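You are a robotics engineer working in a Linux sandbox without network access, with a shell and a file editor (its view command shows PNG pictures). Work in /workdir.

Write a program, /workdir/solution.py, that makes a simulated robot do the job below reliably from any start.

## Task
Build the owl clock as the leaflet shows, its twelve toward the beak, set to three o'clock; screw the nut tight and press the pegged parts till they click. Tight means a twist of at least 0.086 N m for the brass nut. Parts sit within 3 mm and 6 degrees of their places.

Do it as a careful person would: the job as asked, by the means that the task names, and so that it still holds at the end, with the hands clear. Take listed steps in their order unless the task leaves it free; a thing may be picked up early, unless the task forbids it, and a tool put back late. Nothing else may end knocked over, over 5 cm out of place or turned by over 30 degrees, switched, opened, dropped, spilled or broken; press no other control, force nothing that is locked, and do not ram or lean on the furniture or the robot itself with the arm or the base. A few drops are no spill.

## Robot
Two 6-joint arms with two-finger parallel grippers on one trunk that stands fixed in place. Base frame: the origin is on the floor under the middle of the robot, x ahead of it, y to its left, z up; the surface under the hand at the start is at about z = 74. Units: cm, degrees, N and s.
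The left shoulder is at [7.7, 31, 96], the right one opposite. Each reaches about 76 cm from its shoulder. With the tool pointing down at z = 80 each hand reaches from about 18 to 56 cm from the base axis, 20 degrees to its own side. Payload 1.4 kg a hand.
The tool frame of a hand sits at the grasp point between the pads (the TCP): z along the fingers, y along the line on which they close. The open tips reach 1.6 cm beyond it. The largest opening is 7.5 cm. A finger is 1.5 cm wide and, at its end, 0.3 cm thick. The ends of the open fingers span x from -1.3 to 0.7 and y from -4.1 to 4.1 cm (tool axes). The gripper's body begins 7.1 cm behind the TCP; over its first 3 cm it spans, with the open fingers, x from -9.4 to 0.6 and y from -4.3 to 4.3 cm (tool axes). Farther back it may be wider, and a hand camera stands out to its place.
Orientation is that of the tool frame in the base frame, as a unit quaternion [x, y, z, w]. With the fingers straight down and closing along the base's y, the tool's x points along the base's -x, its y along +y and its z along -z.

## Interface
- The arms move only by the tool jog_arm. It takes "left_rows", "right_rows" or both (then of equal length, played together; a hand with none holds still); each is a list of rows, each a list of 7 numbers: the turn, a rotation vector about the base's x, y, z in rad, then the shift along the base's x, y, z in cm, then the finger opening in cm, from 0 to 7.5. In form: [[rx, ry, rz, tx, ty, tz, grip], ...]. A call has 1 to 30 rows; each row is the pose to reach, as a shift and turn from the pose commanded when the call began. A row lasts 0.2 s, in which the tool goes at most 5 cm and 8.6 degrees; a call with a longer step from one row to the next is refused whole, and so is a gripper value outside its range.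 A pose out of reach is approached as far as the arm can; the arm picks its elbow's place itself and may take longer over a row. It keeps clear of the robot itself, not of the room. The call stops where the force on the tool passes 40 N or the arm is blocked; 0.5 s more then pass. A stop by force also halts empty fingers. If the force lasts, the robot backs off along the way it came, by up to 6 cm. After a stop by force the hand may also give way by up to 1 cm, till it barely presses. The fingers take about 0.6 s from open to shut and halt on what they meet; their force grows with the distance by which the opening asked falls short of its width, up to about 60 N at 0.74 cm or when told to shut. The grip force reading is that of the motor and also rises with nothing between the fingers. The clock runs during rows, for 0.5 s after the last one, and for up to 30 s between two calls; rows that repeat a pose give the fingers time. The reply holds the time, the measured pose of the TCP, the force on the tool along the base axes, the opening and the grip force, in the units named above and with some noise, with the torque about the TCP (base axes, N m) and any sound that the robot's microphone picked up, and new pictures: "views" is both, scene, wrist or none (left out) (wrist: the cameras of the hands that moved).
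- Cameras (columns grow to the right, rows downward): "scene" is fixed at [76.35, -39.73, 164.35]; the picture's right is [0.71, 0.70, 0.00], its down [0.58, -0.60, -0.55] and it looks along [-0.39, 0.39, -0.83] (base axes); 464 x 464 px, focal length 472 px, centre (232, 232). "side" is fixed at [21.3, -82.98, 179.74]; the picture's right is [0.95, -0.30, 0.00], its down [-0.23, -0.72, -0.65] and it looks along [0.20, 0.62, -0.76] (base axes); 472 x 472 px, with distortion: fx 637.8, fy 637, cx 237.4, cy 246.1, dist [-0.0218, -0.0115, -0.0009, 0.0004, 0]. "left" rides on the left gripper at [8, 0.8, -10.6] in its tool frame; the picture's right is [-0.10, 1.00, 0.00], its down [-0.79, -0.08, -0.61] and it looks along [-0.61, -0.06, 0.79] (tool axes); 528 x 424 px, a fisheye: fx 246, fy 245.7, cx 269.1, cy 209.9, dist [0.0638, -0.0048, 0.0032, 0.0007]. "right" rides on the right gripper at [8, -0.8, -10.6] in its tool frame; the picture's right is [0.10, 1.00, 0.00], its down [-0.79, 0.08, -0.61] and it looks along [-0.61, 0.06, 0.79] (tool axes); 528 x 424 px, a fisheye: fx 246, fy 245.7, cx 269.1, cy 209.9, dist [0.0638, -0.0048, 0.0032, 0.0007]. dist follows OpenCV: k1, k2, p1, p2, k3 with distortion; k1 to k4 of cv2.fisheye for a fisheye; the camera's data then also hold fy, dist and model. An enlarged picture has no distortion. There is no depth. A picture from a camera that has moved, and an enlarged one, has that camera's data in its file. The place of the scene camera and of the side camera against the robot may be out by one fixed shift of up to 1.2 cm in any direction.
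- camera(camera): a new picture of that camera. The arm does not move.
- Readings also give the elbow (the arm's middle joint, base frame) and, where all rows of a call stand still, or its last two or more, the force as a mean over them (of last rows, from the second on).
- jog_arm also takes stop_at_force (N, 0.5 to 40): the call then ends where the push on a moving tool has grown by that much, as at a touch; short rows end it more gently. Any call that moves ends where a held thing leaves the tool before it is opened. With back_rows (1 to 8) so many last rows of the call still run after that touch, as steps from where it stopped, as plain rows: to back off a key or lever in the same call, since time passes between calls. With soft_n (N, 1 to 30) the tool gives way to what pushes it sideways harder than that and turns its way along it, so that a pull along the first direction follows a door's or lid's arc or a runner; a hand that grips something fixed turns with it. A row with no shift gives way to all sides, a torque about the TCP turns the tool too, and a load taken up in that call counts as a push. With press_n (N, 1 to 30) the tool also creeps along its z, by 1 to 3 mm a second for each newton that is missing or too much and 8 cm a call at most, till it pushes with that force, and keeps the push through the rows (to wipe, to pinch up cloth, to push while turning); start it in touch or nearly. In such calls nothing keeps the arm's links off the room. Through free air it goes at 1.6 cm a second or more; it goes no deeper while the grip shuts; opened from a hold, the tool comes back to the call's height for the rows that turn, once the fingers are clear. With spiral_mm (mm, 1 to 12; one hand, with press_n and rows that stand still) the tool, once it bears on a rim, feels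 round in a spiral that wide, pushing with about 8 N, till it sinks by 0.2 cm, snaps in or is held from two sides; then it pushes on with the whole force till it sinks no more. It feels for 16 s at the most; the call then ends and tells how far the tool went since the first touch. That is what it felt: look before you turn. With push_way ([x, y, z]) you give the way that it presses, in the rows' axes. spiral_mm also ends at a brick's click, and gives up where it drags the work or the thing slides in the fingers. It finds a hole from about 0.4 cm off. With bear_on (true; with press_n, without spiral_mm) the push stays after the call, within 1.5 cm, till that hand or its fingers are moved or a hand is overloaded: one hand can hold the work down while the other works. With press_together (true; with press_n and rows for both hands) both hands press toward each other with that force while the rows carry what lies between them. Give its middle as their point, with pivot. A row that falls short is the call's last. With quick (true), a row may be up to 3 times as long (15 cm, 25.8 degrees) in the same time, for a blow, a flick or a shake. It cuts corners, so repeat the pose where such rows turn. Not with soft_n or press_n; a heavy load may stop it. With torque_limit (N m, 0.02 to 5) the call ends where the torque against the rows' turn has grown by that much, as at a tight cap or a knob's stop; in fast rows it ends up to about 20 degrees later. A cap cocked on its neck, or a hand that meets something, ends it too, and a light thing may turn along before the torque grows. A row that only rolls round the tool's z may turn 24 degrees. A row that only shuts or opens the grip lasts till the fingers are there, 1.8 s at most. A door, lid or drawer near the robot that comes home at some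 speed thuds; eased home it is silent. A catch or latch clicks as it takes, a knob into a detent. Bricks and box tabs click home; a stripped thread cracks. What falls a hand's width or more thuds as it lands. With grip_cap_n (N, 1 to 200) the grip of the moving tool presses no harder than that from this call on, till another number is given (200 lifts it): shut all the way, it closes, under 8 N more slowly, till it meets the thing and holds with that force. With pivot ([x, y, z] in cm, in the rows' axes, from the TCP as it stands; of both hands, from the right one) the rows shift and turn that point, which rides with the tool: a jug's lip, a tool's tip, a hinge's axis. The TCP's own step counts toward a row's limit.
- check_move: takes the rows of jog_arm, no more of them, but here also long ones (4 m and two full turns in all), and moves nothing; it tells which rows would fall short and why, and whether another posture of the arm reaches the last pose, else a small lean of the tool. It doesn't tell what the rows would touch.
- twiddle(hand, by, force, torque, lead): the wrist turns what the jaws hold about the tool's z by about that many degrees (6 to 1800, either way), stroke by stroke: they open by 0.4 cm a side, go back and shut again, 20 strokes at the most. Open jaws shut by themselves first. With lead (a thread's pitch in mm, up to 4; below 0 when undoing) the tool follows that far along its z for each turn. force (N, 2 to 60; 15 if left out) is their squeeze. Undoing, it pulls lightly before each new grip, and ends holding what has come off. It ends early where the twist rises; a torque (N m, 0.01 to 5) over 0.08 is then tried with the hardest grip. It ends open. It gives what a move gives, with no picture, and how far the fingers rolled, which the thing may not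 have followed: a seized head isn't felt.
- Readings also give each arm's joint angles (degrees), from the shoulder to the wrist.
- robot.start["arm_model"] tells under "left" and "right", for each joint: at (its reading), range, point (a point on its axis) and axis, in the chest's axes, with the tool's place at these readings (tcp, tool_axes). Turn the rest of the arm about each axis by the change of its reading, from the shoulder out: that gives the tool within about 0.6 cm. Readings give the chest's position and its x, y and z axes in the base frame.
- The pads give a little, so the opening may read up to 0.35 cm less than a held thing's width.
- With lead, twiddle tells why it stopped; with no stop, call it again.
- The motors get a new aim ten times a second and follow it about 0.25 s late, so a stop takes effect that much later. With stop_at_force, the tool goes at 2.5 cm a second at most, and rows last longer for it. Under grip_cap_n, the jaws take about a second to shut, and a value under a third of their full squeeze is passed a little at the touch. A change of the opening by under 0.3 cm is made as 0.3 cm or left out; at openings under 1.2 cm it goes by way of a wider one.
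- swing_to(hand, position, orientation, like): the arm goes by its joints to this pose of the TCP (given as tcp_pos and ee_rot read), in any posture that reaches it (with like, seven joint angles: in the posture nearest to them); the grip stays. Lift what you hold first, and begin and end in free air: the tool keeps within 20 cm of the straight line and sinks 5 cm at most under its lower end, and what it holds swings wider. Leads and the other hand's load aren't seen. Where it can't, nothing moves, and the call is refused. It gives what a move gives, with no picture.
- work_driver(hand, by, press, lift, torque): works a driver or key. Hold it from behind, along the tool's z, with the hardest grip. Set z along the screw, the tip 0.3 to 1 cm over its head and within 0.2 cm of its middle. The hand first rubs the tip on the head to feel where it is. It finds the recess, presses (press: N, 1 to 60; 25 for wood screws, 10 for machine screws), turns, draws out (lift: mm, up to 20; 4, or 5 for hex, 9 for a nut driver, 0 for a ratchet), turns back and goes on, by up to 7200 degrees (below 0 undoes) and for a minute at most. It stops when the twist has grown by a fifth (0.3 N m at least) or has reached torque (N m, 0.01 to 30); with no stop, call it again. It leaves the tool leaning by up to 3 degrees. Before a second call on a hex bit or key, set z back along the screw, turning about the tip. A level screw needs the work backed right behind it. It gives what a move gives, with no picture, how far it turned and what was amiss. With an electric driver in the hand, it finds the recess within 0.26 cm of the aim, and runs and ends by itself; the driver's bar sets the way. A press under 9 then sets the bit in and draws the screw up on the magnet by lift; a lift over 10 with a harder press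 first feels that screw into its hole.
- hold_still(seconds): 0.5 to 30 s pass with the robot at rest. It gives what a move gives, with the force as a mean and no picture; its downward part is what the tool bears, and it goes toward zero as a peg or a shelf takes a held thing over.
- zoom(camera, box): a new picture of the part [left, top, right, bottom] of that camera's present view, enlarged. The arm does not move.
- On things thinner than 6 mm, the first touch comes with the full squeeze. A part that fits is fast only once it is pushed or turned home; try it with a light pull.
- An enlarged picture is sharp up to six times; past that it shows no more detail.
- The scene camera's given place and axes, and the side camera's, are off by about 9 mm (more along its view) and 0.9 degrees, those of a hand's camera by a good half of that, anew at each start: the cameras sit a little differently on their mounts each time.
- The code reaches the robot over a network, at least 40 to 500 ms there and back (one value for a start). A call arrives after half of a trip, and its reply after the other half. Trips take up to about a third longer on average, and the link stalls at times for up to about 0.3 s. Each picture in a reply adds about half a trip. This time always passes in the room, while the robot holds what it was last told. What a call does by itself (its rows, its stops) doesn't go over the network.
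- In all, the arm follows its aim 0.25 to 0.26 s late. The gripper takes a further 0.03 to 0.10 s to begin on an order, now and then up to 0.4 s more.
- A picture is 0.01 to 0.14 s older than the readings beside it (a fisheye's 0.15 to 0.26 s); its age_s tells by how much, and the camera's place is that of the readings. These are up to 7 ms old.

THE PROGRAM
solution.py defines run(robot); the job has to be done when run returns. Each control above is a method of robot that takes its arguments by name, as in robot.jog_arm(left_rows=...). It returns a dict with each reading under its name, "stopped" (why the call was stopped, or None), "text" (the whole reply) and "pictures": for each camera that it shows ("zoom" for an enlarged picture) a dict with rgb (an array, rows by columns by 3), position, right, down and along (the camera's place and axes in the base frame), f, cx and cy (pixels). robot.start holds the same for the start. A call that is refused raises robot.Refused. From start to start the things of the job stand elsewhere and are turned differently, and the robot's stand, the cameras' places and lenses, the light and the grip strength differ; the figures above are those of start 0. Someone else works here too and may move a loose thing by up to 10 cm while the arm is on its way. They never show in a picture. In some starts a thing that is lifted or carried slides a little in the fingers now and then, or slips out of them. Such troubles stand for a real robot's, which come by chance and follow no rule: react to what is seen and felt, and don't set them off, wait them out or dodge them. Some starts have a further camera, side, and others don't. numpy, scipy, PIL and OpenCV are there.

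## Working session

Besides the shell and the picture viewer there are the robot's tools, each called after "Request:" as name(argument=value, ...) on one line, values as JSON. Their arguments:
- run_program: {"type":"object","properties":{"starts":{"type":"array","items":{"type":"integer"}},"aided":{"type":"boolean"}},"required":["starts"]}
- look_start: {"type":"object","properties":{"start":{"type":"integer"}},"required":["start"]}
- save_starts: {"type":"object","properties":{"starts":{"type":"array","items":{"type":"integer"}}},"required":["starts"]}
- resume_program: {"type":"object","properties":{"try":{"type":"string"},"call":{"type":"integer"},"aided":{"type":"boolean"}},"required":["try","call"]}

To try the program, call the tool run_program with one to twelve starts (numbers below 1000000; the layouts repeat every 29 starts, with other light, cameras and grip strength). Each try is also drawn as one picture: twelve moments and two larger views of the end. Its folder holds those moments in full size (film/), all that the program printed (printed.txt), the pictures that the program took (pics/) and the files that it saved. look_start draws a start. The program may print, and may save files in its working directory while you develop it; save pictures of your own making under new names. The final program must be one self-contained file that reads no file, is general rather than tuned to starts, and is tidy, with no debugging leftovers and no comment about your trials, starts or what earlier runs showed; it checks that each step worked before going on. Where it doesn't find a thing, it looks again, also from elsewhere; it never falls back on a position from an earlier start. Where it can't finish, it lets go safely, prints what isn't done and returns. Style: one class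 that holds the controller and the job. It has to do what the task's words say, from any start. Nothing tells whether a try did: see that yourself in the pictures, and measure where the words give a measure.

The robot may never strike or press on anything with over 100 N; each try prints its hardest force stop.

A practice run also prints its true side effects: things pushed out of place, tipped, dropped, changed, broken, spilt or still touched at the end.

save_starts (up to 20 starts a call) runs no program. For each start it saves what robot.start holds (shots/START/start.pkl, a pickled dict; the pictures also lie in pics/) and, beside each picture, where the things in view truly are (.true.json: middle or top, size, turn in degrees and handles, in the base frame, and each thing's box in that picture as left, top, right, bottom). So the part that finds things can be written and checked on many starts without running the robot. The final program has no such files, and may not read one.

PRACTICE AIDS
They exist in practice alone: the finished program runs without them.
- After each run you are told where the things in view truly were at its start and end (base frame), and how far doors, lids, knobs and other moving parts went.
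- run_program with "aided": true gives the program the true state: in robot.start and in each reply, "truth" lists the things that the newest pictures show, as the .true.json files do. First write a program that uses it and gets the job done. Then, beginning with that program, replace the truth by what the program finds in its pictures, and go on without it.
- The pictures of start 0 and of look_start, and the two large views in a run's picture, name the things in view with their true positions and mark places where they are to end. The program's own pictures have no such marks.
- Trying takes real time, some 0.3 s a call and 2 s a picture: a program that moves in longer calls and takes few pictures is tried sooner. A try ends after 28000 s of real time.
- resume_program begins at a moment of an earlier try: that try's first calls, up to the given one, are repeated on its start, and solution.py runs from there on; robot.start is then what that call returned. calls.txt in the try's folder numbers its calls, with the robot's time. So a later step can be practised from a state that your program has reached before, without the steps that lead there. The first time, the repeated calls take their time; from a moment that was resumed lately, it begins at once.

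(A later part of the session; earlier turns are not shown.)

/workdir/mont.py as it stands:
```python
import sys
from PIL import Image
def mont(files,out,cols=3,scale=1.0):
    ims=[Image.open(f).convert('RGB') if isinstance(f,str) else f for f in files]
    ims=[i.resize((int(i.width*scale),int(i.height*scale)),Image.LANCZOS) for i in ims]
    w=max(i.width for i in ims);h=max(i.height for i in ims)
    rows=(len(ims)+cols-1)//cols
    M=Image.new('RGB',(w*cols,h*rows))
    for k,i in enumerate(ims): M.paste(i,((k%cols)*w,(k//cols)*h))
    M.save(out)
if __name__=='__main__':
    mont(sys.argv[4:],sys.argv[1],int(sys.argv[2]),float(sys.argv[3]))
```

```bash
cd /workdir; for s in 43 60 62 67; do grep -E "blob .* True " runs/038_start$s/log.txt | grep -E "(beak|foot|wing|movement|nut|face) [01]\.[0-9]+ " | awk -v s=$s '{n=$1; k=""; for(i=1;i<=NF;i++) if($i ~ /^(beak|foot|wing|movement|nut|face)$/){k=$i; sc=$(i+1); lv=$(i+2)}; c[k]++; if(c[k]<=3) printf "%s%s %s %s %s; ", s, n, k, sc, lv}'; echo; done; grep -hE "TRUTH (foot|wing)" runs/038_start{43,62}/log.txt | cut -c1-170 | head -12
```

```text
43[30] foot 1.0 True; 43[31] beak 0.92 True; 43[33] foot 1.0 True; 43[34] wing 1.0 True; 43[36] wing 0.23 True; 43[39] wing 1.0 True; 43[71] movement 0.96 True; 43[74] nut 0.93 True; 43[75] face 0.98 True; 43[245] foot 1.0 False; 43[418] beak 0.49 True; 43[421] nut 0.32 True; 43[424] beak 0.46 True; 43[425] nut 0.38 True; 43[1041] movement 0.93 False; 43[1047] movement 0.87 False; 
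60[31] foot 1.0 True; 60[32] beak 0.99 True; 60[33] wing 1.0 True; 60[35] wing 1.0 True; 60[36] foot 1.0 True; 60[70] movement 0.89 True; 60[72] face 0.98 True; 60[73] nut 0.83 True; 60[113] wing 1.0 True; 60[414] foot 0.95 True; 60[741] beak 0.75 False; 60[748] beak 0.56 False; 60[885] nut 0.37 True; 60[894] nut 0.72 False; 60[1424] movement 0.81 True; 60[1465] face 0.08 True; 60[1468] face 0.08 True; 
62[30] beak 1.0 True; 62[31] foot 1.0 True; 62[34] wing 1.0 True; 62[35] wing 0.25 True; 62[36] foot 1.0 True; 62[41] wing 0.25 True; 62[72] nut 0.93 True; 62[73] movement 0.88 True; 62[76] face 0.97 True; 62[285] foot 0.94 True; 62[506] beak 0.43 True; 62[509] nut 0.34 True; 62[512] beak 0.74 False; 62[522] nut 0.47 False; 62[1126] movement 0.29 False; 62[1129] movement 0.8 True; 
67[32] foot 0.98 True; 67[33] beak 1.0 True; 67[34] foot 1.0 True; 67[40] wing 1.0 True; 67[41] wing 0.99 True; 67[70] nut 0.88 True; 67[73] movement 0.88 True; 67[99] face 0.02 True; 67[110] face 0.96 True; 67[148] wing 0.93 True; 67[281] foot 0.99 True; 67[352] nut 0.2 True; 67[357] nut 0.46 True; 67[408] beak 0.73 False; 67[423] beak 0.41 False; 67[1206] movement 0.92 False; 67[1255] face 0.97 True; 
[112] TRUTH wing [([35.0, 1.4, 76.4], -93.0, 10), ([58.1, -12.7, 74.4], -177.0, 0)] near [36.17  1.15 77.03]
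[187] TRUTH wing [([34.9, 1.2, 75.7], -90.0, 0), ([44.1, 2.3, 75.7], 135.0, 0)] near [35.68 18.72 77.8 ]
[242] TRUTH foot [([24.8, -11.1, 74.5], 108.0, 0), ([28.3, 6.9, 76.1], -95.0, 21)] near [27.6   7.15 77.1 ]
[307] TRUTH foot [([21.7, 18.5, 74.5], 108.0, 0), ([26.5, 6.6, 75.7], -89.0, 0)] near [27.62 14.43 78.4 ]
[311] TRUTH foot [([21.7, 18.5, 74.5], 108.0, 0), ([26.5, 6.6, 75.7], -89.0, 0)] near [21.54 18.25 74.  ]
[315] TRUTH foot [([21.7, 18.5, 74.5], 108.0, 0), ([26.5, 6.6, 75.7], -89.0, 0)] near [21.58 18.23 74.  ]
[319] TRUTH foot [([21.7, 18.5, 74.5], 108.0, 0), ([26.5, 6.6, 75.7], -89.0, 0)] near [21.62 18.28 74.  ]
[323] TRUTH foot [([21.7, 18.5, 74.5], 108.0, 0), ([26.5, 6.6, 75.7], -89.0, 0)] near [21.59 18.28 74.  ]
[327] TRUTH foot [([21.7, 18.5, 74.5], 108.0, 0), ([26.5, 6.6, 75.7], -89.0, 0)] near [21.54 18.24 74.  ]
[331] TRUTH foot [([21.7, 18.5, 74.5], 108.0, 0), ([26.5, 6.6, 75.7], -89.0, 0)] near [21.55 18.25 74.  ]
[335] TRUTH foot [([21.7, 18.5, 74.5], 108.0, 0), ([26.5, 6.6, 75.7], -89.0, 0)] near [21.63 18.27 74.  ]
[339] TRUTH foot [([21.7, 18.5, 74.5], 108.0, 0), ([26.5, 6.6, 75.7], -89.0, 0)] near [21.58 18.26 74.  ]
```

```bash
cd /workdir; R=runs/038_start; python mont.py tmp/m.png 5 0.62 ${R}60/fits/{0033_wing,0113_wing,0036_foot,0414_foot,0032_beak}.jpg ${R}62/fits/{0031_foot,0285_foot,0512_beak,0506_beak}.jpg ${R}60/fits/0741_beak.jpg ${R}43/fits/{0418_beak,1041_movement,1043_movement}.jpg ${R}67/fits/{0408_beak,0413_beak}.jpg; grep -c . /dev/null; grep -hE "TRUTH (foot|wing|beak|eye|move|face|nut)" runs/038_start{60,62,67}/log.txt | awk '{k=FILENAME $3; if($0!=p) print}' | sed -E 's/ near.*//' | awk '{s=$0; sub(/^\[[0-9]+\] /,"",s); if(!(s in seen)){seen[s]=1; print}}' | cut -c1-120 | head -30
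```

```text
0
[110] TRUTH wing [([39.4, -5.1, 74.4], 100.0, 180), ([45.0, -19.6, 74.4], 26.0, 0)]
[261] TRUTH wing [([40.7, 18.6, 76.3], 86.0, 160), ([45.0, -19.6, 74.4], 26.0, 0)]
[411] TRUTH foot [([25.6, -7.4, 74.5], -96.0, 0), ([34.8, 9.4, 75.6], -25.0, 180)]
[568] TRUTH foot [([25.6, -7.4, 74.5], -96.0, 0), ([33.4, 14.6, 76.3], 110.0, 149)]
[738] TRUTH beak [([41.0, 4.2, 75.9], -170.0, 90)]
[1084] TRUTH eye [([38.9, -7.0, 75.1], 180.0, 15), ([46.2, -40.2, 74.4], -65.0, 0)]
[1192] TRUTH eye [([52.0, 7.1, 75.7], -106.0, 0), ([38.6, -3.1, 75.1], -110.0, 15)]
[1421] TRUTH movement [([38.2, 28.8, 76.6], -36.0, 0)]
[1462] TRUTH face [([42.8, 11.0, 79.6], -115.0, 40)]
[140] TRUTH wing [([67.9, -27.7, 74.4], 27.0, 0), ([54.3, -8.2, 75.2], 0.0, 9)]
[234] TRUTH wing [([44.5, 6.8, 76.2], -30.0, 19), ([59.9, 1.7, 75.7], -21.0, 0)]
[282] TRUTH foot [([58.5, -8.9, 74.4], 171.0, 180), ([55.6, -29.7, 74.5], 67.0, 0)]
[324] TRUTH foot [([39.9, -3.0, 74.4], -99.0, 180), ([51.8, -4.1, 75.7], -21.0, 0)]
[503] TRUTH beak [([54.8, 10.7, 75.9], 33.0, 90)]
[749] TRUTH eye [([58.2, -37.5, 74.4], 53.0, 0), ([56.2, 5.4, 76.1], 66.0, 10)]
[775] TRUTH eye [([58.2, -37.5, 74.4], 53.0, 0), ([35.8, -26.2, 74.4], 67.0, 0)]
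[858] TRUTH eye [([51.3, 14.9, 76.5], 162.0, 21), ([59.3, 14.4, 75.7], 121.0, 0)]
[1116] TRUTH movement [([49.2, 34.2, 76.6], 87.0, 0)]
[145] TRUTH wing [([37.3, 0.3, 75.7], -87.0, 0), ([69.5, -23.6, 74.4], 156.0, 0)]
[226] TRUTH wing [([37.6, -2.1, 75.7], -87.0, 0), ([37.0, 11.1, 76.1], -124.0, 8)]
[274] TRUTH foot [([47.4, -21.9, 74.5], 101.0, 0), ([39.2, -23.1, 74.5], 160.0, 0)]
[323] TRUTH foot [([28.9, 2.8, 75.7], -87.0, 0), ([23.5, 13.1, 74.4], -54.0, 180)]
[402] TRUTH beak [([44.3, 8.8, 75.9], -139.0, 90)]
[742] TRUTH eye [([49.3, 1.7, 76.6], -130.0, 24), ([43.9, -43.6, 74.4], -15.0, 0)]
[805] TRUTH eye [([48.9, 3.7, 75.7], -97.0, 0), ([34.6, -8.5, 74.4], -32.0, 0)]
[1202] TRUTH movement [([38.3, 6.8, 78.2], -87.0, 7)]
[1251] TRUTH face [([46.0, 55.8, 74.7], 64.0, 0)]
[1293] TRUTH nut [([37.8, 36.1, 75.1], 40.0, 40)]
```

View /workdir/tmp/m.png

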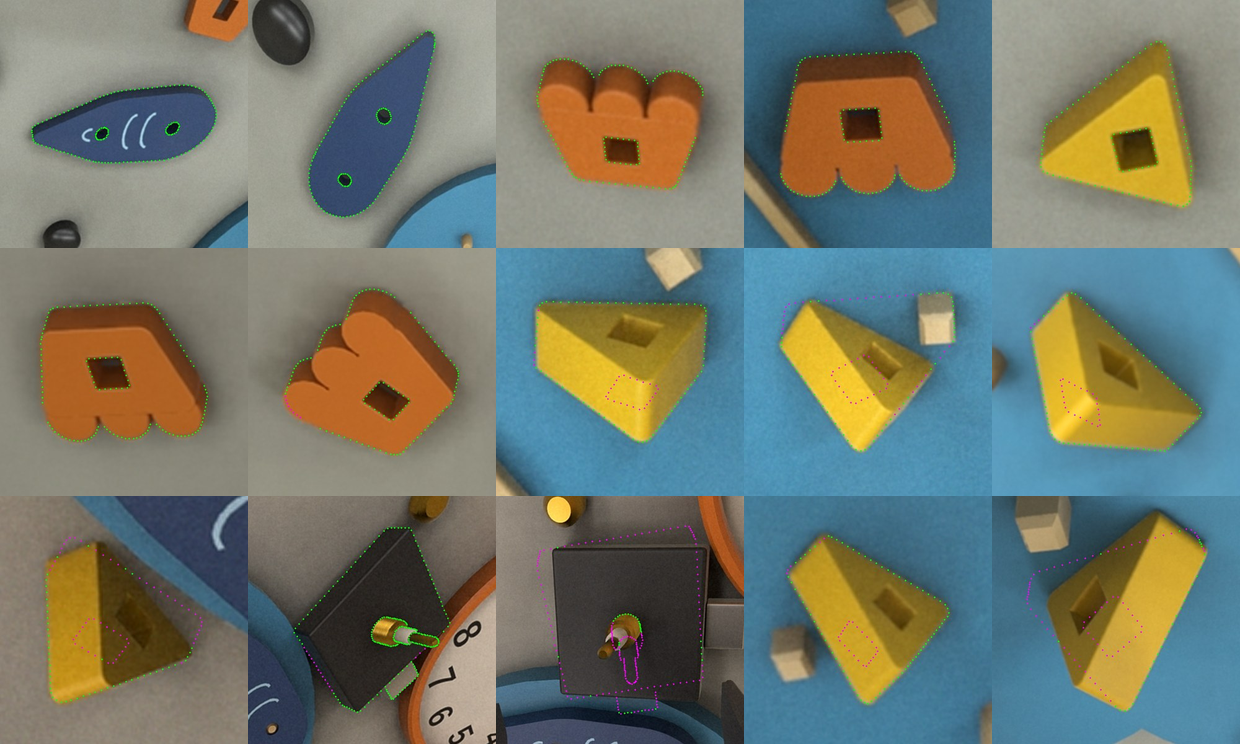

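```bash
cd /workdir && wc -l src/*.py
```

```text
   137 src/a_geometry.py
   162 src/b_models.py
   331 src/c_pictures.py
   114 src/c_task.py
   404 src/d_controller.py
   346 src/e_planning.py
   181 src/f_finding.py
   432 src/g_handling.py
   131 src/h_job.py
  2238 total
```

```bash
cd /workdir && cat src/a_geometry.py src/b_models.py src/c_task.py
```

```text
"""Builds the owl clock with two soft arms, guided by the hand cameras.

Every thing has a small model made of convex solids. Fitting a model's edges to a picture gives
its pose; a Kalman filter joins these fits into the places of the things and the errors of the
arms. Units: cm, rad and N, unless a name says degrees.
"""
import contextlib
import itertools
import re
from types import SimpleNamespace as Record

import cv2
import numpy as np
from scipy.spatial import ConvexHull
from scipy.spatial.transform import Rotation

DEG = np.pi / 180
TABLE = 74.0
HANDS = ('left', 'right')
# No change, then a tiny change of each of six numbers, for taking slopes.
TINY = 1e-4
PROBES = np.vstack([np.zeros(6), TINY * np.eye(6)])


# ------------------------------------------------------------------ poses

def unit(v):
    return v / (np.linalg.norm(v, axis=-1, keepdims=True) + 1e-12)


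def wrap(angle):
    return (angle + np.pi) % (2 * np.pi) - np.pi


def pose(shift=(0, 0, 0), turn=(0, 0, 0)):
    """A 4x4 pose from a shift and a rotation vector or matrix."""
    turn = np.asarray(turn, float)
    T = np.eye(4)
    T[:3, :3] = turn if turn.ndim == 2 else cv2.Rodrigues(turn)[0]
    T[:3, 3] = shift
    return T


def spin(axis, angle):
    """Poses that turn about the x (0), y (1) or z (2) axis; the angle may be an array."""
    i, j = (axis + 1) % 3, (axis + 2) % 3
    T = np.zeros(np.shape(angle) + (4, 4)) + np.eye(4)
    T[..., i, i] = T[..., j, j] = np.cos(angle)
    T[..., j, i] = np.sin(angle)
    T[..., i, j] = -T[..., j, i]
    return T


def flat(x=0., y=0., z=0., yaw=0.):
    T = spin(2, yaw)
    T[:3, 3] = x, y, z
    return T


def inverse(T):
    return pose(-T[:3, :3].T @ T[:3, 3], T[:3, :3].T)


def apply(T, points):
    return np.asarray(points, float) @ T[:3, :3].T + T[:3, 3]


def turn_of(R):
    return Rotation.from_matrix(R[:3, :3]).as_rotvec()


def yaw_of(T):
    return np.arctan2(T[1, 0], T[0, 0])


def bearing(start, end):
    """The level direction from one point to another."""
    return np.arctan2(end[1] - start[1], end[0] - start[0])


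def nudge(T, step):
    """T moved by a shift and a turn given in its own axes."""
    return T @ pose(step[:3], step[3:])


def step_between(A, B):
    """The step with which nudge takes A to B."""
    D = inverse(A) @ B
    return np.r_[D[:3, 3], turn_of(D)]


def raised(T, height):
    return flat(z=height) @ T


# ------------------------------------------------------------------ the arm's geometry

DOWN = np.diag([-1., 1, -1, 1])
SHOULDER_OFFSET, UPPER_ARM, FOREARM, ELBOW_BEND, WRIST_LINK = 2.0, 26.4, 25.224, 13.761 * DEG, 7.4
WRIST_IN_TOOL = np.array([-4.4, 0, -16.63])
# Balls round the camera and the gripper, and the front edge (x and z from a shoulder) of the robot's stand,
# taken higher than it is because a press is commanded below the hand.
BALL_MIDDLES, BALL_RADII = np.array([[8, 0, -10.6], [-3.5, 0, -4.8]]), np.array([4, 8.5])
STAND_EDGE = np.array([9, -10.5])


def forward(shoulder, q):
    """The tool's pose at the joint angles q."""
    pitch = np.cumsum(q[1:4]) - [0, ELBOW_BEND, 0]
    links = np.array([UPPER_ARM, FOREARM, WRIST_LINK])
    T = spin(1, pitch[2] - np.pi) @ spin(0, q[4] - np.pi / 2) @ spin(2, q[5]) @ DOWN
    T[:3, 3] = [SHOULDER_OFFSET + links @ np.sin(pitch), 0, links @ np.cos(pitch)] - T[:3, :3] @ WRIST_IN_TOOL
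    return flat(*shoulder, -q[0]) @ T


def backward(shoulder, T):
    """Joint angles for one tool pose or many, and by how many cm each lies within reach."""
    wrist = T[..., :3, 3] + T[..., :3, :3] @ WRIST_IN_TOOL - shoulder
    q1 = -np.arctan2(wrist[..., 1], wrist[..., 0])
    M = spin(2, q1) @ T @ DOWN
    pitch = np.pi + np.arctan2(M[..., 0, 2], M[..., 2, 2])
    q5 = np.pi / 2 - np.arcsin(np.clip(M[..., 1, 2], -1, 1))
    q6 = np.arctan2(M[..., 1, 0], M[..., 1, 1])
    out = np.hypot(wrist[..., 0], wrist[..., 1]) - SHOULDER_OFFSET - WRIST_LINK * np.sin(pitch)
    up = wrist[..., 2] - WRIST_LINK * np.cos(pitch)
    span = np.hypot(out, up)
    bend = np.arccos(np.clip((span ** 2 - UPPER_ARM ** 2 - FOREARM ** 2) / (2 * UPPER_ARM * FOREARM), -1, .999))
    q2 = np.arctan2(out, up) - np.arctan2(FOREARM * np.sin(bend), UPPER_ARM + FOREARM * np.cos(bend))
    q3 = bend + ELBOW_BEND
    return np.stack([q1, q2, q3, pitch - q2 - q3, q5, q6], -1), UPPER_ARM + FOREARM - span


def upright(x, y, z, yaw=0., lean=0.):
    """A tool pose pointing down, its fingers leaning forward in the direction yaw."""
    return flat(x, y, z, yaw) @ spin(1, -lean) @ DOWN


# ------------------------------------------------------------------ models of the things

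def oval(x, y, a, b=None, n=32):
    t = (np.arange(n) + .5) * 2 * np.pi / n
    k = 2 / (1 + np.cos(np.pi / n))
    return np.c_[x + a * k * np.cos(t), y + (b or a) * k * np.sin(t)]


def circle(radius, n=32):
    return oval(0, 0, radius, n=n)


def box(x, y, a, b=None):
    return np.array([[1, 1], [-1, 1], [-1, -1], [1, -1]]) * [a, b or a] + [x, y]


def mirrored(*outlines):
    half = np.vstack(outlines)
    return np.vstack([half, half * [-1, 1]])


def stack(outline, *levels):
    """The corners of an outline repeated at some heights; a level (z, k) also scales it by k."""
    outline = np.asarray(outline, float)
    middle = (outline.max(0) + outline.min(0)) / 2
    levels = [level if isinstance(level, tuple) else (level, 1.) for level in levels]
    return np.vstack([np.c_[middle + (outline - middle) * k, np.full(len(outline), z)] for z, k in levels])


def solid(tint, corners, lines='outline', pitch=.15, opaque=True):
    """A convex solid with sample points along its edges.

    lines says which edges show: its 'outline', the rim of its 'top', the mouth of a 'hole', or
    the 'waist' of a recess.
    """
    corners = np.asarray(corners, float)
    hull = ConvexHull(corners)
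    normals = hull.equations[:, :3]
    face, corner = np.divmod(np.arange(3 * len(normals)), 3)
    other = hull.neighbors[face, corner]
    sharp = (face < other) & ((normals[face] * normals[other]).sum(1) < .999999)
    face, corner, other = face[sharp], corner[sharp], other[sharp]
    start, end = (corners[hull.simplices[face, (corner + k) % 3]] for k in (1, 2))
    swap = normals[face, 2] > normals[other, 2]
    lower, upper = np.where(swap, other, face), np.where(swap, face, other)
    counts = np.ceil(np.linalg.norm(end - start, axis=1) / pitch).astype(int).clip(1)
    edge = np.repeat(np.arange(len(counts)), counts)
    share = (np.concatenate([np.arange(n) for n in counts]) + .5) / counts[edge]
    planes = np.unique(hull.equations.round(6), axis=0)
    middle = (corners.max(0) + corners.min(0)) / 2
    return Record(tint=tint, lines=lines, corners=corners, planes=planes, middle=middle,
                  opaque=opaque and lines in ('outline', 'top'),
                  radius=np.linalg.norm(corners - middle, axis=1).max(),
                  points=start[edge] + (end - start)[edge] * share[:, None], along=unit(end - start)[edge],
                  lower=normals[lower][edge], upper=normals[upper][edge])


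def middle_of(model):
    corners = np.vstack([body.corners for body in model])[:, :2]
    return (corners.max(0) + corners.min(0)) / 2


def hole(tint, outline, z):
    return solid(tint, stack(outline, z - .01, z), 'hole')


def board_model():
    ear = np.vstack([oval(8.2, 17.96, .43, n=16), [[8.82, 12], [4., 15.4]]])
    plates = oval(0, 0, 11.8, 10.5, 64), oval(0, 11, 9.2, 5.8, 48), ear, ear * [-1, 1]
    model = [solid('blue', stack(outline, 0, 1.2), 'top', .5) for outline in plates]
    walls = [box(0, -2.87, 3.02, .15)]
    pegs = [stack(box(0, 8.3, .34), 1.2, 1.8, (2.1, .8))]
    for side in (-1, 1):
        walls += [box(side * 2.87, 0, .15, 2.72), box(side * 1.97, 2.87, 1.05, .15)]
        pegs += [stack(oval(side * 8.8, y, .28, n=12), 1.2, 1.87, (2.1, .8)) for y in (2.6, -1.2)]
        pegs += [stack(box(side * 3.4, -8.1, .34), 1.2, 1.8, (2.1, .8)),
                 stack(oval(side * 3.6, 11.5, .385, n=12), 1.2, 2.7, (2.9, .8))]
    return (model + [solid('warm', stack(wall, 1.2, 1.83), pitch=.4) for wall in walls]
            + [solid('warm', peg, pitch=.2) for peg in pegs])


def hand_model(tint, widths, lengths, bore):
    blade = mirrored([[widths[0], .5], [widths[1], lengths[0]], [.02, lengths[1]]])
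    return [solid(tint, stack(circle(.787), 0, .74, (.8, .93))), solid(tint, stack(blade, 0, .25)),
            hole('light', circle(bore, 12), .8)]


def gripper_model(gap):
    """The two fingers, in the tool's frame."""
    knee = [[.796, 0, -1.222], [.796, .753, -1.222], [-2.398, 0, -1.222], [-2.398, .376, -1.222]]
    tip = [[.779, .009, 1.47], [.779, .279, 1.47], [-.292, .009, 1.508], [-.292, .279, 1.508], [-1.378, 0, .272]]
    root = [[.6, .2, -7], [.864, 3.106, -7], [-7.473, .396, -7], [-3, 3, -7]]
    return [solid('dark', (np.array(corners) + [0, gap / 2, 0]) * [1, side, 1], pitch=pitch)
            for side in (-1, 1) for corners, pitch in ((tip + knee, .1), (knee + root, .4))]


def thinned(points, pitch):
    return points[np.unique((points / pitch).round(), axis=0, return_index=True)[1]]


FINGER_POINTS = thinned(np.vstack([body.points[body.points[:, 2] > -5] for body in gripper_model(0)[2:]]), .35)
GRIPPER_FRONT = np.linspace([-9.4, -4.3, -7.1], [-9.4, 4.3, -7.1], 9)
GRIPPER_BODY = [solid('dark', stack(box(-4.4, 0, 5, 5), -25, -7.1), pitch=9)]

# A part's origin lies under its hole, and its y axis points to the owl's head when it is in place.
MODELS = dict(
    board=board_model(),
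    wing=[solid('navy', stack(np.vstack([oval(0, 1.702, 1.794, 2.396), oval(0, -.763, 1.739, 2.871),
                                         oval(0, -5.406, .288, n=12)]), 0, .9), pitch=.25),
          hole('light', oval(0, 1.9, .336, n=12), .9), hole('light', oval(0, -1.9, .336, n=12), .9)],
    foot=[solid('warm', stack(mirrored(oval(.974, .806, .287, n=12), oval(1.484, -.809, .287, n=12)), 0, .9)),
          *[solid('warm', stack(oval(x, -1.197, .588, n=20), 0, .83)) for x in (-1.246, 0, 1.246)],
          hole('light', box(0, 0, .392), .9)],
    beak=[solid('warm', stack(mirrored(oval(1.187, .705, .178, n=12), oval(0, -1.754, .178, n=12)), 0, 1.2)),
          hole('light', box(0, 0, .392), 1.2)],
    eye=[solid('any', stack(circle(2.6, 48), (0, .977), .06, .84, (.9, .977)), pitch=.4),
         hole('shade', circle(2.605, 48), .84), hole('white', circle(.436, 16), .9)],
    pupil=[solid('dark', stack(circle(1.193), 0, .92, (1.13, .85), (1.3, .55), (1.4, .1)))],
    movement=[solid('dark', stack(box(0, 0, 2.55), 0, 1.6), pitch=.25),
              solid('white', stack(box(0, 3.25, .77, .7), .3, 1.), 'top'),
              solid('brass', stack(circle(.495, 16), 1.6, 2.66, (2.9, .8)), pitch=.1),
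              solid('any', stack(circle(.29, 12), 2.9, 3.65, (3.74, .8)), pitch=.1),
              solid('brass', stack(circle(.176, 12), 3.74, 5.01, (5.2, .6)), pitch=.1)],
    face=[solid('warm', stack(circle(6.104, 64), 0, 1.23, (1.4, .972)), pitch=.4, opaque=False),
          solid('warm', stack(circle(5.507, 64), .382, 1.259), 'waist', .4),
          solid('red', stack([[0, 3.198], [.573, 2.231], [-.573, 2.231]], .382, .39), 'top', .1, opaque=False),
          hole('white', circle(.548, 16), .382), solid(None, stack(circle(6.), 0, .36), pitch=9)],
    nut=[solid('brass', stack(circle(1.21), (0, .941), .578, (.8, .91)), pitch=.3),
         hole('any', circle(1.1), .8), hole('any', circle(.53, 16), .8)],
    hour=hand_model('dark', (.393, .56), (2.296, 3.474), .299),
    minute=hand_model('red', (.298, .422), (3.784, 4.961), .197),
    cap=[solid('brass', stack(circle(.652), 0, .697, (1.1, .609)), pitch=.1)])
TWELVE_MARK = 2
SHAFT_ABOVE_FACE = MODELS['movement'][2:] + [solid(None, stack(circle(3), 1.5, 2.), pitch=9)]
FACE_COLOURS = [solid('white', stack(circle(6.), 0, .38), pitch=9), MODELS['face'][TWELVE_MARK],
                *[solid('warm', stack(oval(x, y, .5, n=6), 0, 1.4), pitch=9) for x, y in circle(5.8, 48)]]
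WAIST, BORES = .45, dict(pupil=.435, cap=.2)
# The ways in which a pupil or cap may come to rest, with the degrees by which its dome has turned toward x.
FALLEN = {'toppled pupil': 90, 'overturned pupil': 180, 'toppled cap': 90, 'tipped cap': 129, 'overturned cap': 180}
ROUND, POINTERS = ('eye', 'pupil', 'nut', 'cap', 'overturned pupil', 'overturned cap'), ('hour', 'minute')


def own_kind(kind):
    """The kind of part, however it lies."""
    return kind.split()[-1]


def resting(kind):
    """The pose of a pupil or cap that rests, upright or fallen, with its waist over the origin."""
    T = spin(1, FALLEN.get(kind, 0) * DEG) @ flat(z=-WAIST)
    return raised(T, -apply(T, MODELS[own_kind(kind)][0].corners)[:, 2].min())


def fallen_model(kind):
    (body,), bore = MODELS[own_kind(kind)], stack(circle(BORES[own_kind(kind)], 16), -.02, -.01)
    return [solid(body.tint, apply(resting(kind), body.corners)),
            solid('shade', apply(resting(kind), bore), pitch=.1, opaque=False)]


MODELS |= {kind: fallen_model(kind) for kind in FALLEN}


# ------------------------------------------------------------------ grasps and places

def grasp_table(kind):
    """Ways to hold a part: the point between the pads, the fingers' heading, the width, the
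    heights between which the pads bear, and a cost."""
    def ways(x, y, headings, width, low, high, cost=0.):
        return [Record(x=x, y=y, heading=h * DEG, width=width, low=low, high=high, cost=cost) for h in headings]

    any_way = range(0, 360, 15)
    if kind == 'board':
        return [way for x, h in ((0, 90), (0, 270), (2, 0), (-2, 180)) for way in ways(x, 0, [h], 6.04, 1.35, 1.83)]
    if kind == 'wing':
        return ways(0, 0, (90, 270), 3.53, .17, .9)
    if kind == 'foot':
        return ways(0, -.35, (0, 180), 2.88, .17, .85) + ways(0, -1.05, (90, 270), 3.66, .17, .85, 1)
    if kind == 'beak':
        return (ways(0, -.53, (0, 180), 2.81, .2, 1.2, .3) + ways(-.22, .24, (64.3, 244.3), 2.49, .2, 1.2)
                + ways(.22, .24, (115.7, 295.7), 2.49, .2, 1.2))
    if kind == 'movement':
        return ways(0, 0, (90, 270), 5.1, 1.12, 1.6) + ways(0, 0, any_way, .99, 1.95, 2.7, 4.5)
    if kind == 'face':
        return [way for h in any_way for side in (-90, 90)
                for way in ways(5.8 * np.cos(h * DEG), 5.8 * np.sin(h * DEG), [h + side], .6, .58, 1.3)]
    if kind in POINTERS:
        askew = [abs(np.cos(h * DEG)) for h in any_way]
        return [way for h, share in zip(any_way, askew)
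                for way in ways(0, 0, [h], 1.57, *((.17, .75, share) if share < .6 else (.36, .75, 3)))]
    width, high = dict(eye=(5.2, .9), pupil=(2.39, .95), nut=(2.4, .75), cap=(1.29, .75))[kind]
    return ways(0, 0, any_way, width, .17, high)


def tool_on_part(way, lean):
    """The tool's pose in the part's frame, with the pads' bearing patch centred on the grasp point."""
    profile = np.array([[.796, 0, -1.222], [.779, 0, 1.47], [-.292, 0, 1.508], [-1.378, 0, .272]])
    ahead, _, up = apply(upright(0, 0, 0, lean=lean), profile).T
    tip = up.argmin()
    level = up[tip] + .6 * (way.high - way.low)
    middle = (np.interp(level, up[tip::-1], ahead[tip::-1]) + np.interp(level, up[tip:], ahead[tip:])) / 2
    return flat(way.x, way.y, way.low, way.heading) @ upright(-middle, 0, -up[tip], lean=lean)


LEANS = np.array([0, 8, 16, 24, 32, 39, 45, 51]) * DEG
GRASPS = {kind: [Record(**vars(way), lean=lean, tool=tool_on_part(way, lean))
                 for way in grasp_table(kind) for lean in LEANS] for kind in MODELS if kind not in FALLEN}


def waist_grasp(kind, heading, lean, cost=0.):
    """A grasp of a pupil or cap so near the fingertips that they stay off the table at any lean."""
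    height, width = apply(resting(kind), [0, 0, WAIST])[2], np.ptp(MODELS[kind][0].corners[:, 1])
    return Record(width=width, low=0., high=height + .3, lean=lean * DEG, cost=cost,
                  tool=upright(0, 0, height, heading * DEG, lean * DEG) @ pose((-.27, 0, -1.24)))


# A fallen part turns by a quarter when it is taken with the first lean and laid down with the second.
RIGHTING_LEANS = -39, 51
GRASPS |= {kind: [waist_grasp(kind, heading, lean, 4 * (lean > 0))
                  for heading in range(0, 360, 15 if kind in ROUND else 180)
                  for lean in (RIGHTING_LEANS[0], 8, 24, 39) if kind in ROUND or heading == 0 or lean > 0]
           for kind in FALLEN}


def touch_table(x, y, z, gap):
    """Ways to set the fingertips on a point of a part."""
    ways = [Record(x=x, y=y, heading=heading * DEG, width=gap, low=z, high=z) for heading in range(0, 360, 15)]
    return [Record(**vars(way), lean=lean, tool=tool_on_part(way, lean)) for way in ways for lean in LEANS]


def finger_points(*gaps):
    """Points on the fingers at these openings, in the tool's frame."""
    return np.vstack([FINGER_POINTS * [1, side, 1] + [0, side * gap / 2, 0] for gap in gaps for side in (-1, 1)])


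def drag_touches(model, way):
    """Ways to slide a part in a direction of its own frame: with the fingers behind it, or their tips in a hole."""
    along = flat(*middle_of(model), 0, way + np.pi)
    behind, aside, up = apply(inverse(along), np.vstack([body.points for body in model])).T
    touches = [touch for touch in touch_table(0, 0, .1, 1.) if abs(np.sin(touch.heading)) < .8]
    for touch in touches:
        x, _, z = apply(touch.tool, finger_points(touch.width)).T
        offset = behind[np.abs(aside) < 1].max() + max(.45 - x[z < .4].min(), -x[z < up.max()].min())
        touch.tool, touch.cost = along @ flat(offset) @ touch.tool, 3 * abs(np.sin(touch.heading))
    holes = [body.middle - [0, 0, .1] for body in model if body.lines == 'hole' and body.radius < .7]
    return touches + [Record(**vars(touch), cost=8.) for middle in holes for touch in touch_table(*middle, 0.)[1::3]
                      if touch.lean > 20 * DEG]


SHAFT_TOP = 6.4


def step(kind, x, y, z, top=SHAFT_TOP, yaw=0.):
    """One step of the leaflet: a part's place on the board and the top of the peg or shaft that it goes over.

    slack is how far off it may land, sunk how far past the top it is surely on, and stop how high
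    above its place it may stand before it is pressed or let go.
    """
    return Record(kind=kind, place=flat(x, y, z, yaw), top=top, part=None, tried=[], drags=[],
                  clicks=kind not in ('eye', 'face', 'nut'), sunk=.23 if kind == 'cap' else .3,
                  slack=dict(movement=.1, face=.25, nut=.2, hour=.12, minute=.08, cap=.07).get(kind, .14),
                  stop=dict(eye=.2, face=.3, nut=.95).get(kind, .5))


def leaflet_steps():
    return [step('wing', 8.8, .7, 1.2, 2.1), step('wing', -8.8, .7, 1.2, 2.1),
            step('foot', 3.4, -8.1, 1.2, 2.1), step('foot', -3.4, -8.1, 1.2, 2.1),
            step('beak', 0, 8.3, 1.2, 2.1),
            step('eye', 3.6, 11.5, 1.2, 2.9), step('eye', -3.6, 11.5, 1.2, 2.9),
            step('pupil', 3.6, 11.5, 2.1, 2.9), step('pupil', -3.6, 11.5, 2.1, 2.9),
            step('movement', 0, 0, 1.2, 1.83), step('face', 0, 0, 2.8), step('nut', 0, 0, 3.2),
            step('hour', 0, 0, 4.1, yaw=-90 * DEG), step('minute', 0, 0, 4.95), step('cap', 0, 0, 5.8)]


# For a press from above: the height of a part's top, and the opening that straddles its peg or shaft.
TOPS = dict(wing=(.9, 1.2), foot=(.9, 1.), beak=(1.2, 0.), eye=(.9, 2.), pupil=(1.37, 0.), movement=(1.6, 3.4),
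            hour=(.8, .8), minute=(.8, .7), cap=(1.1, 0.))
```

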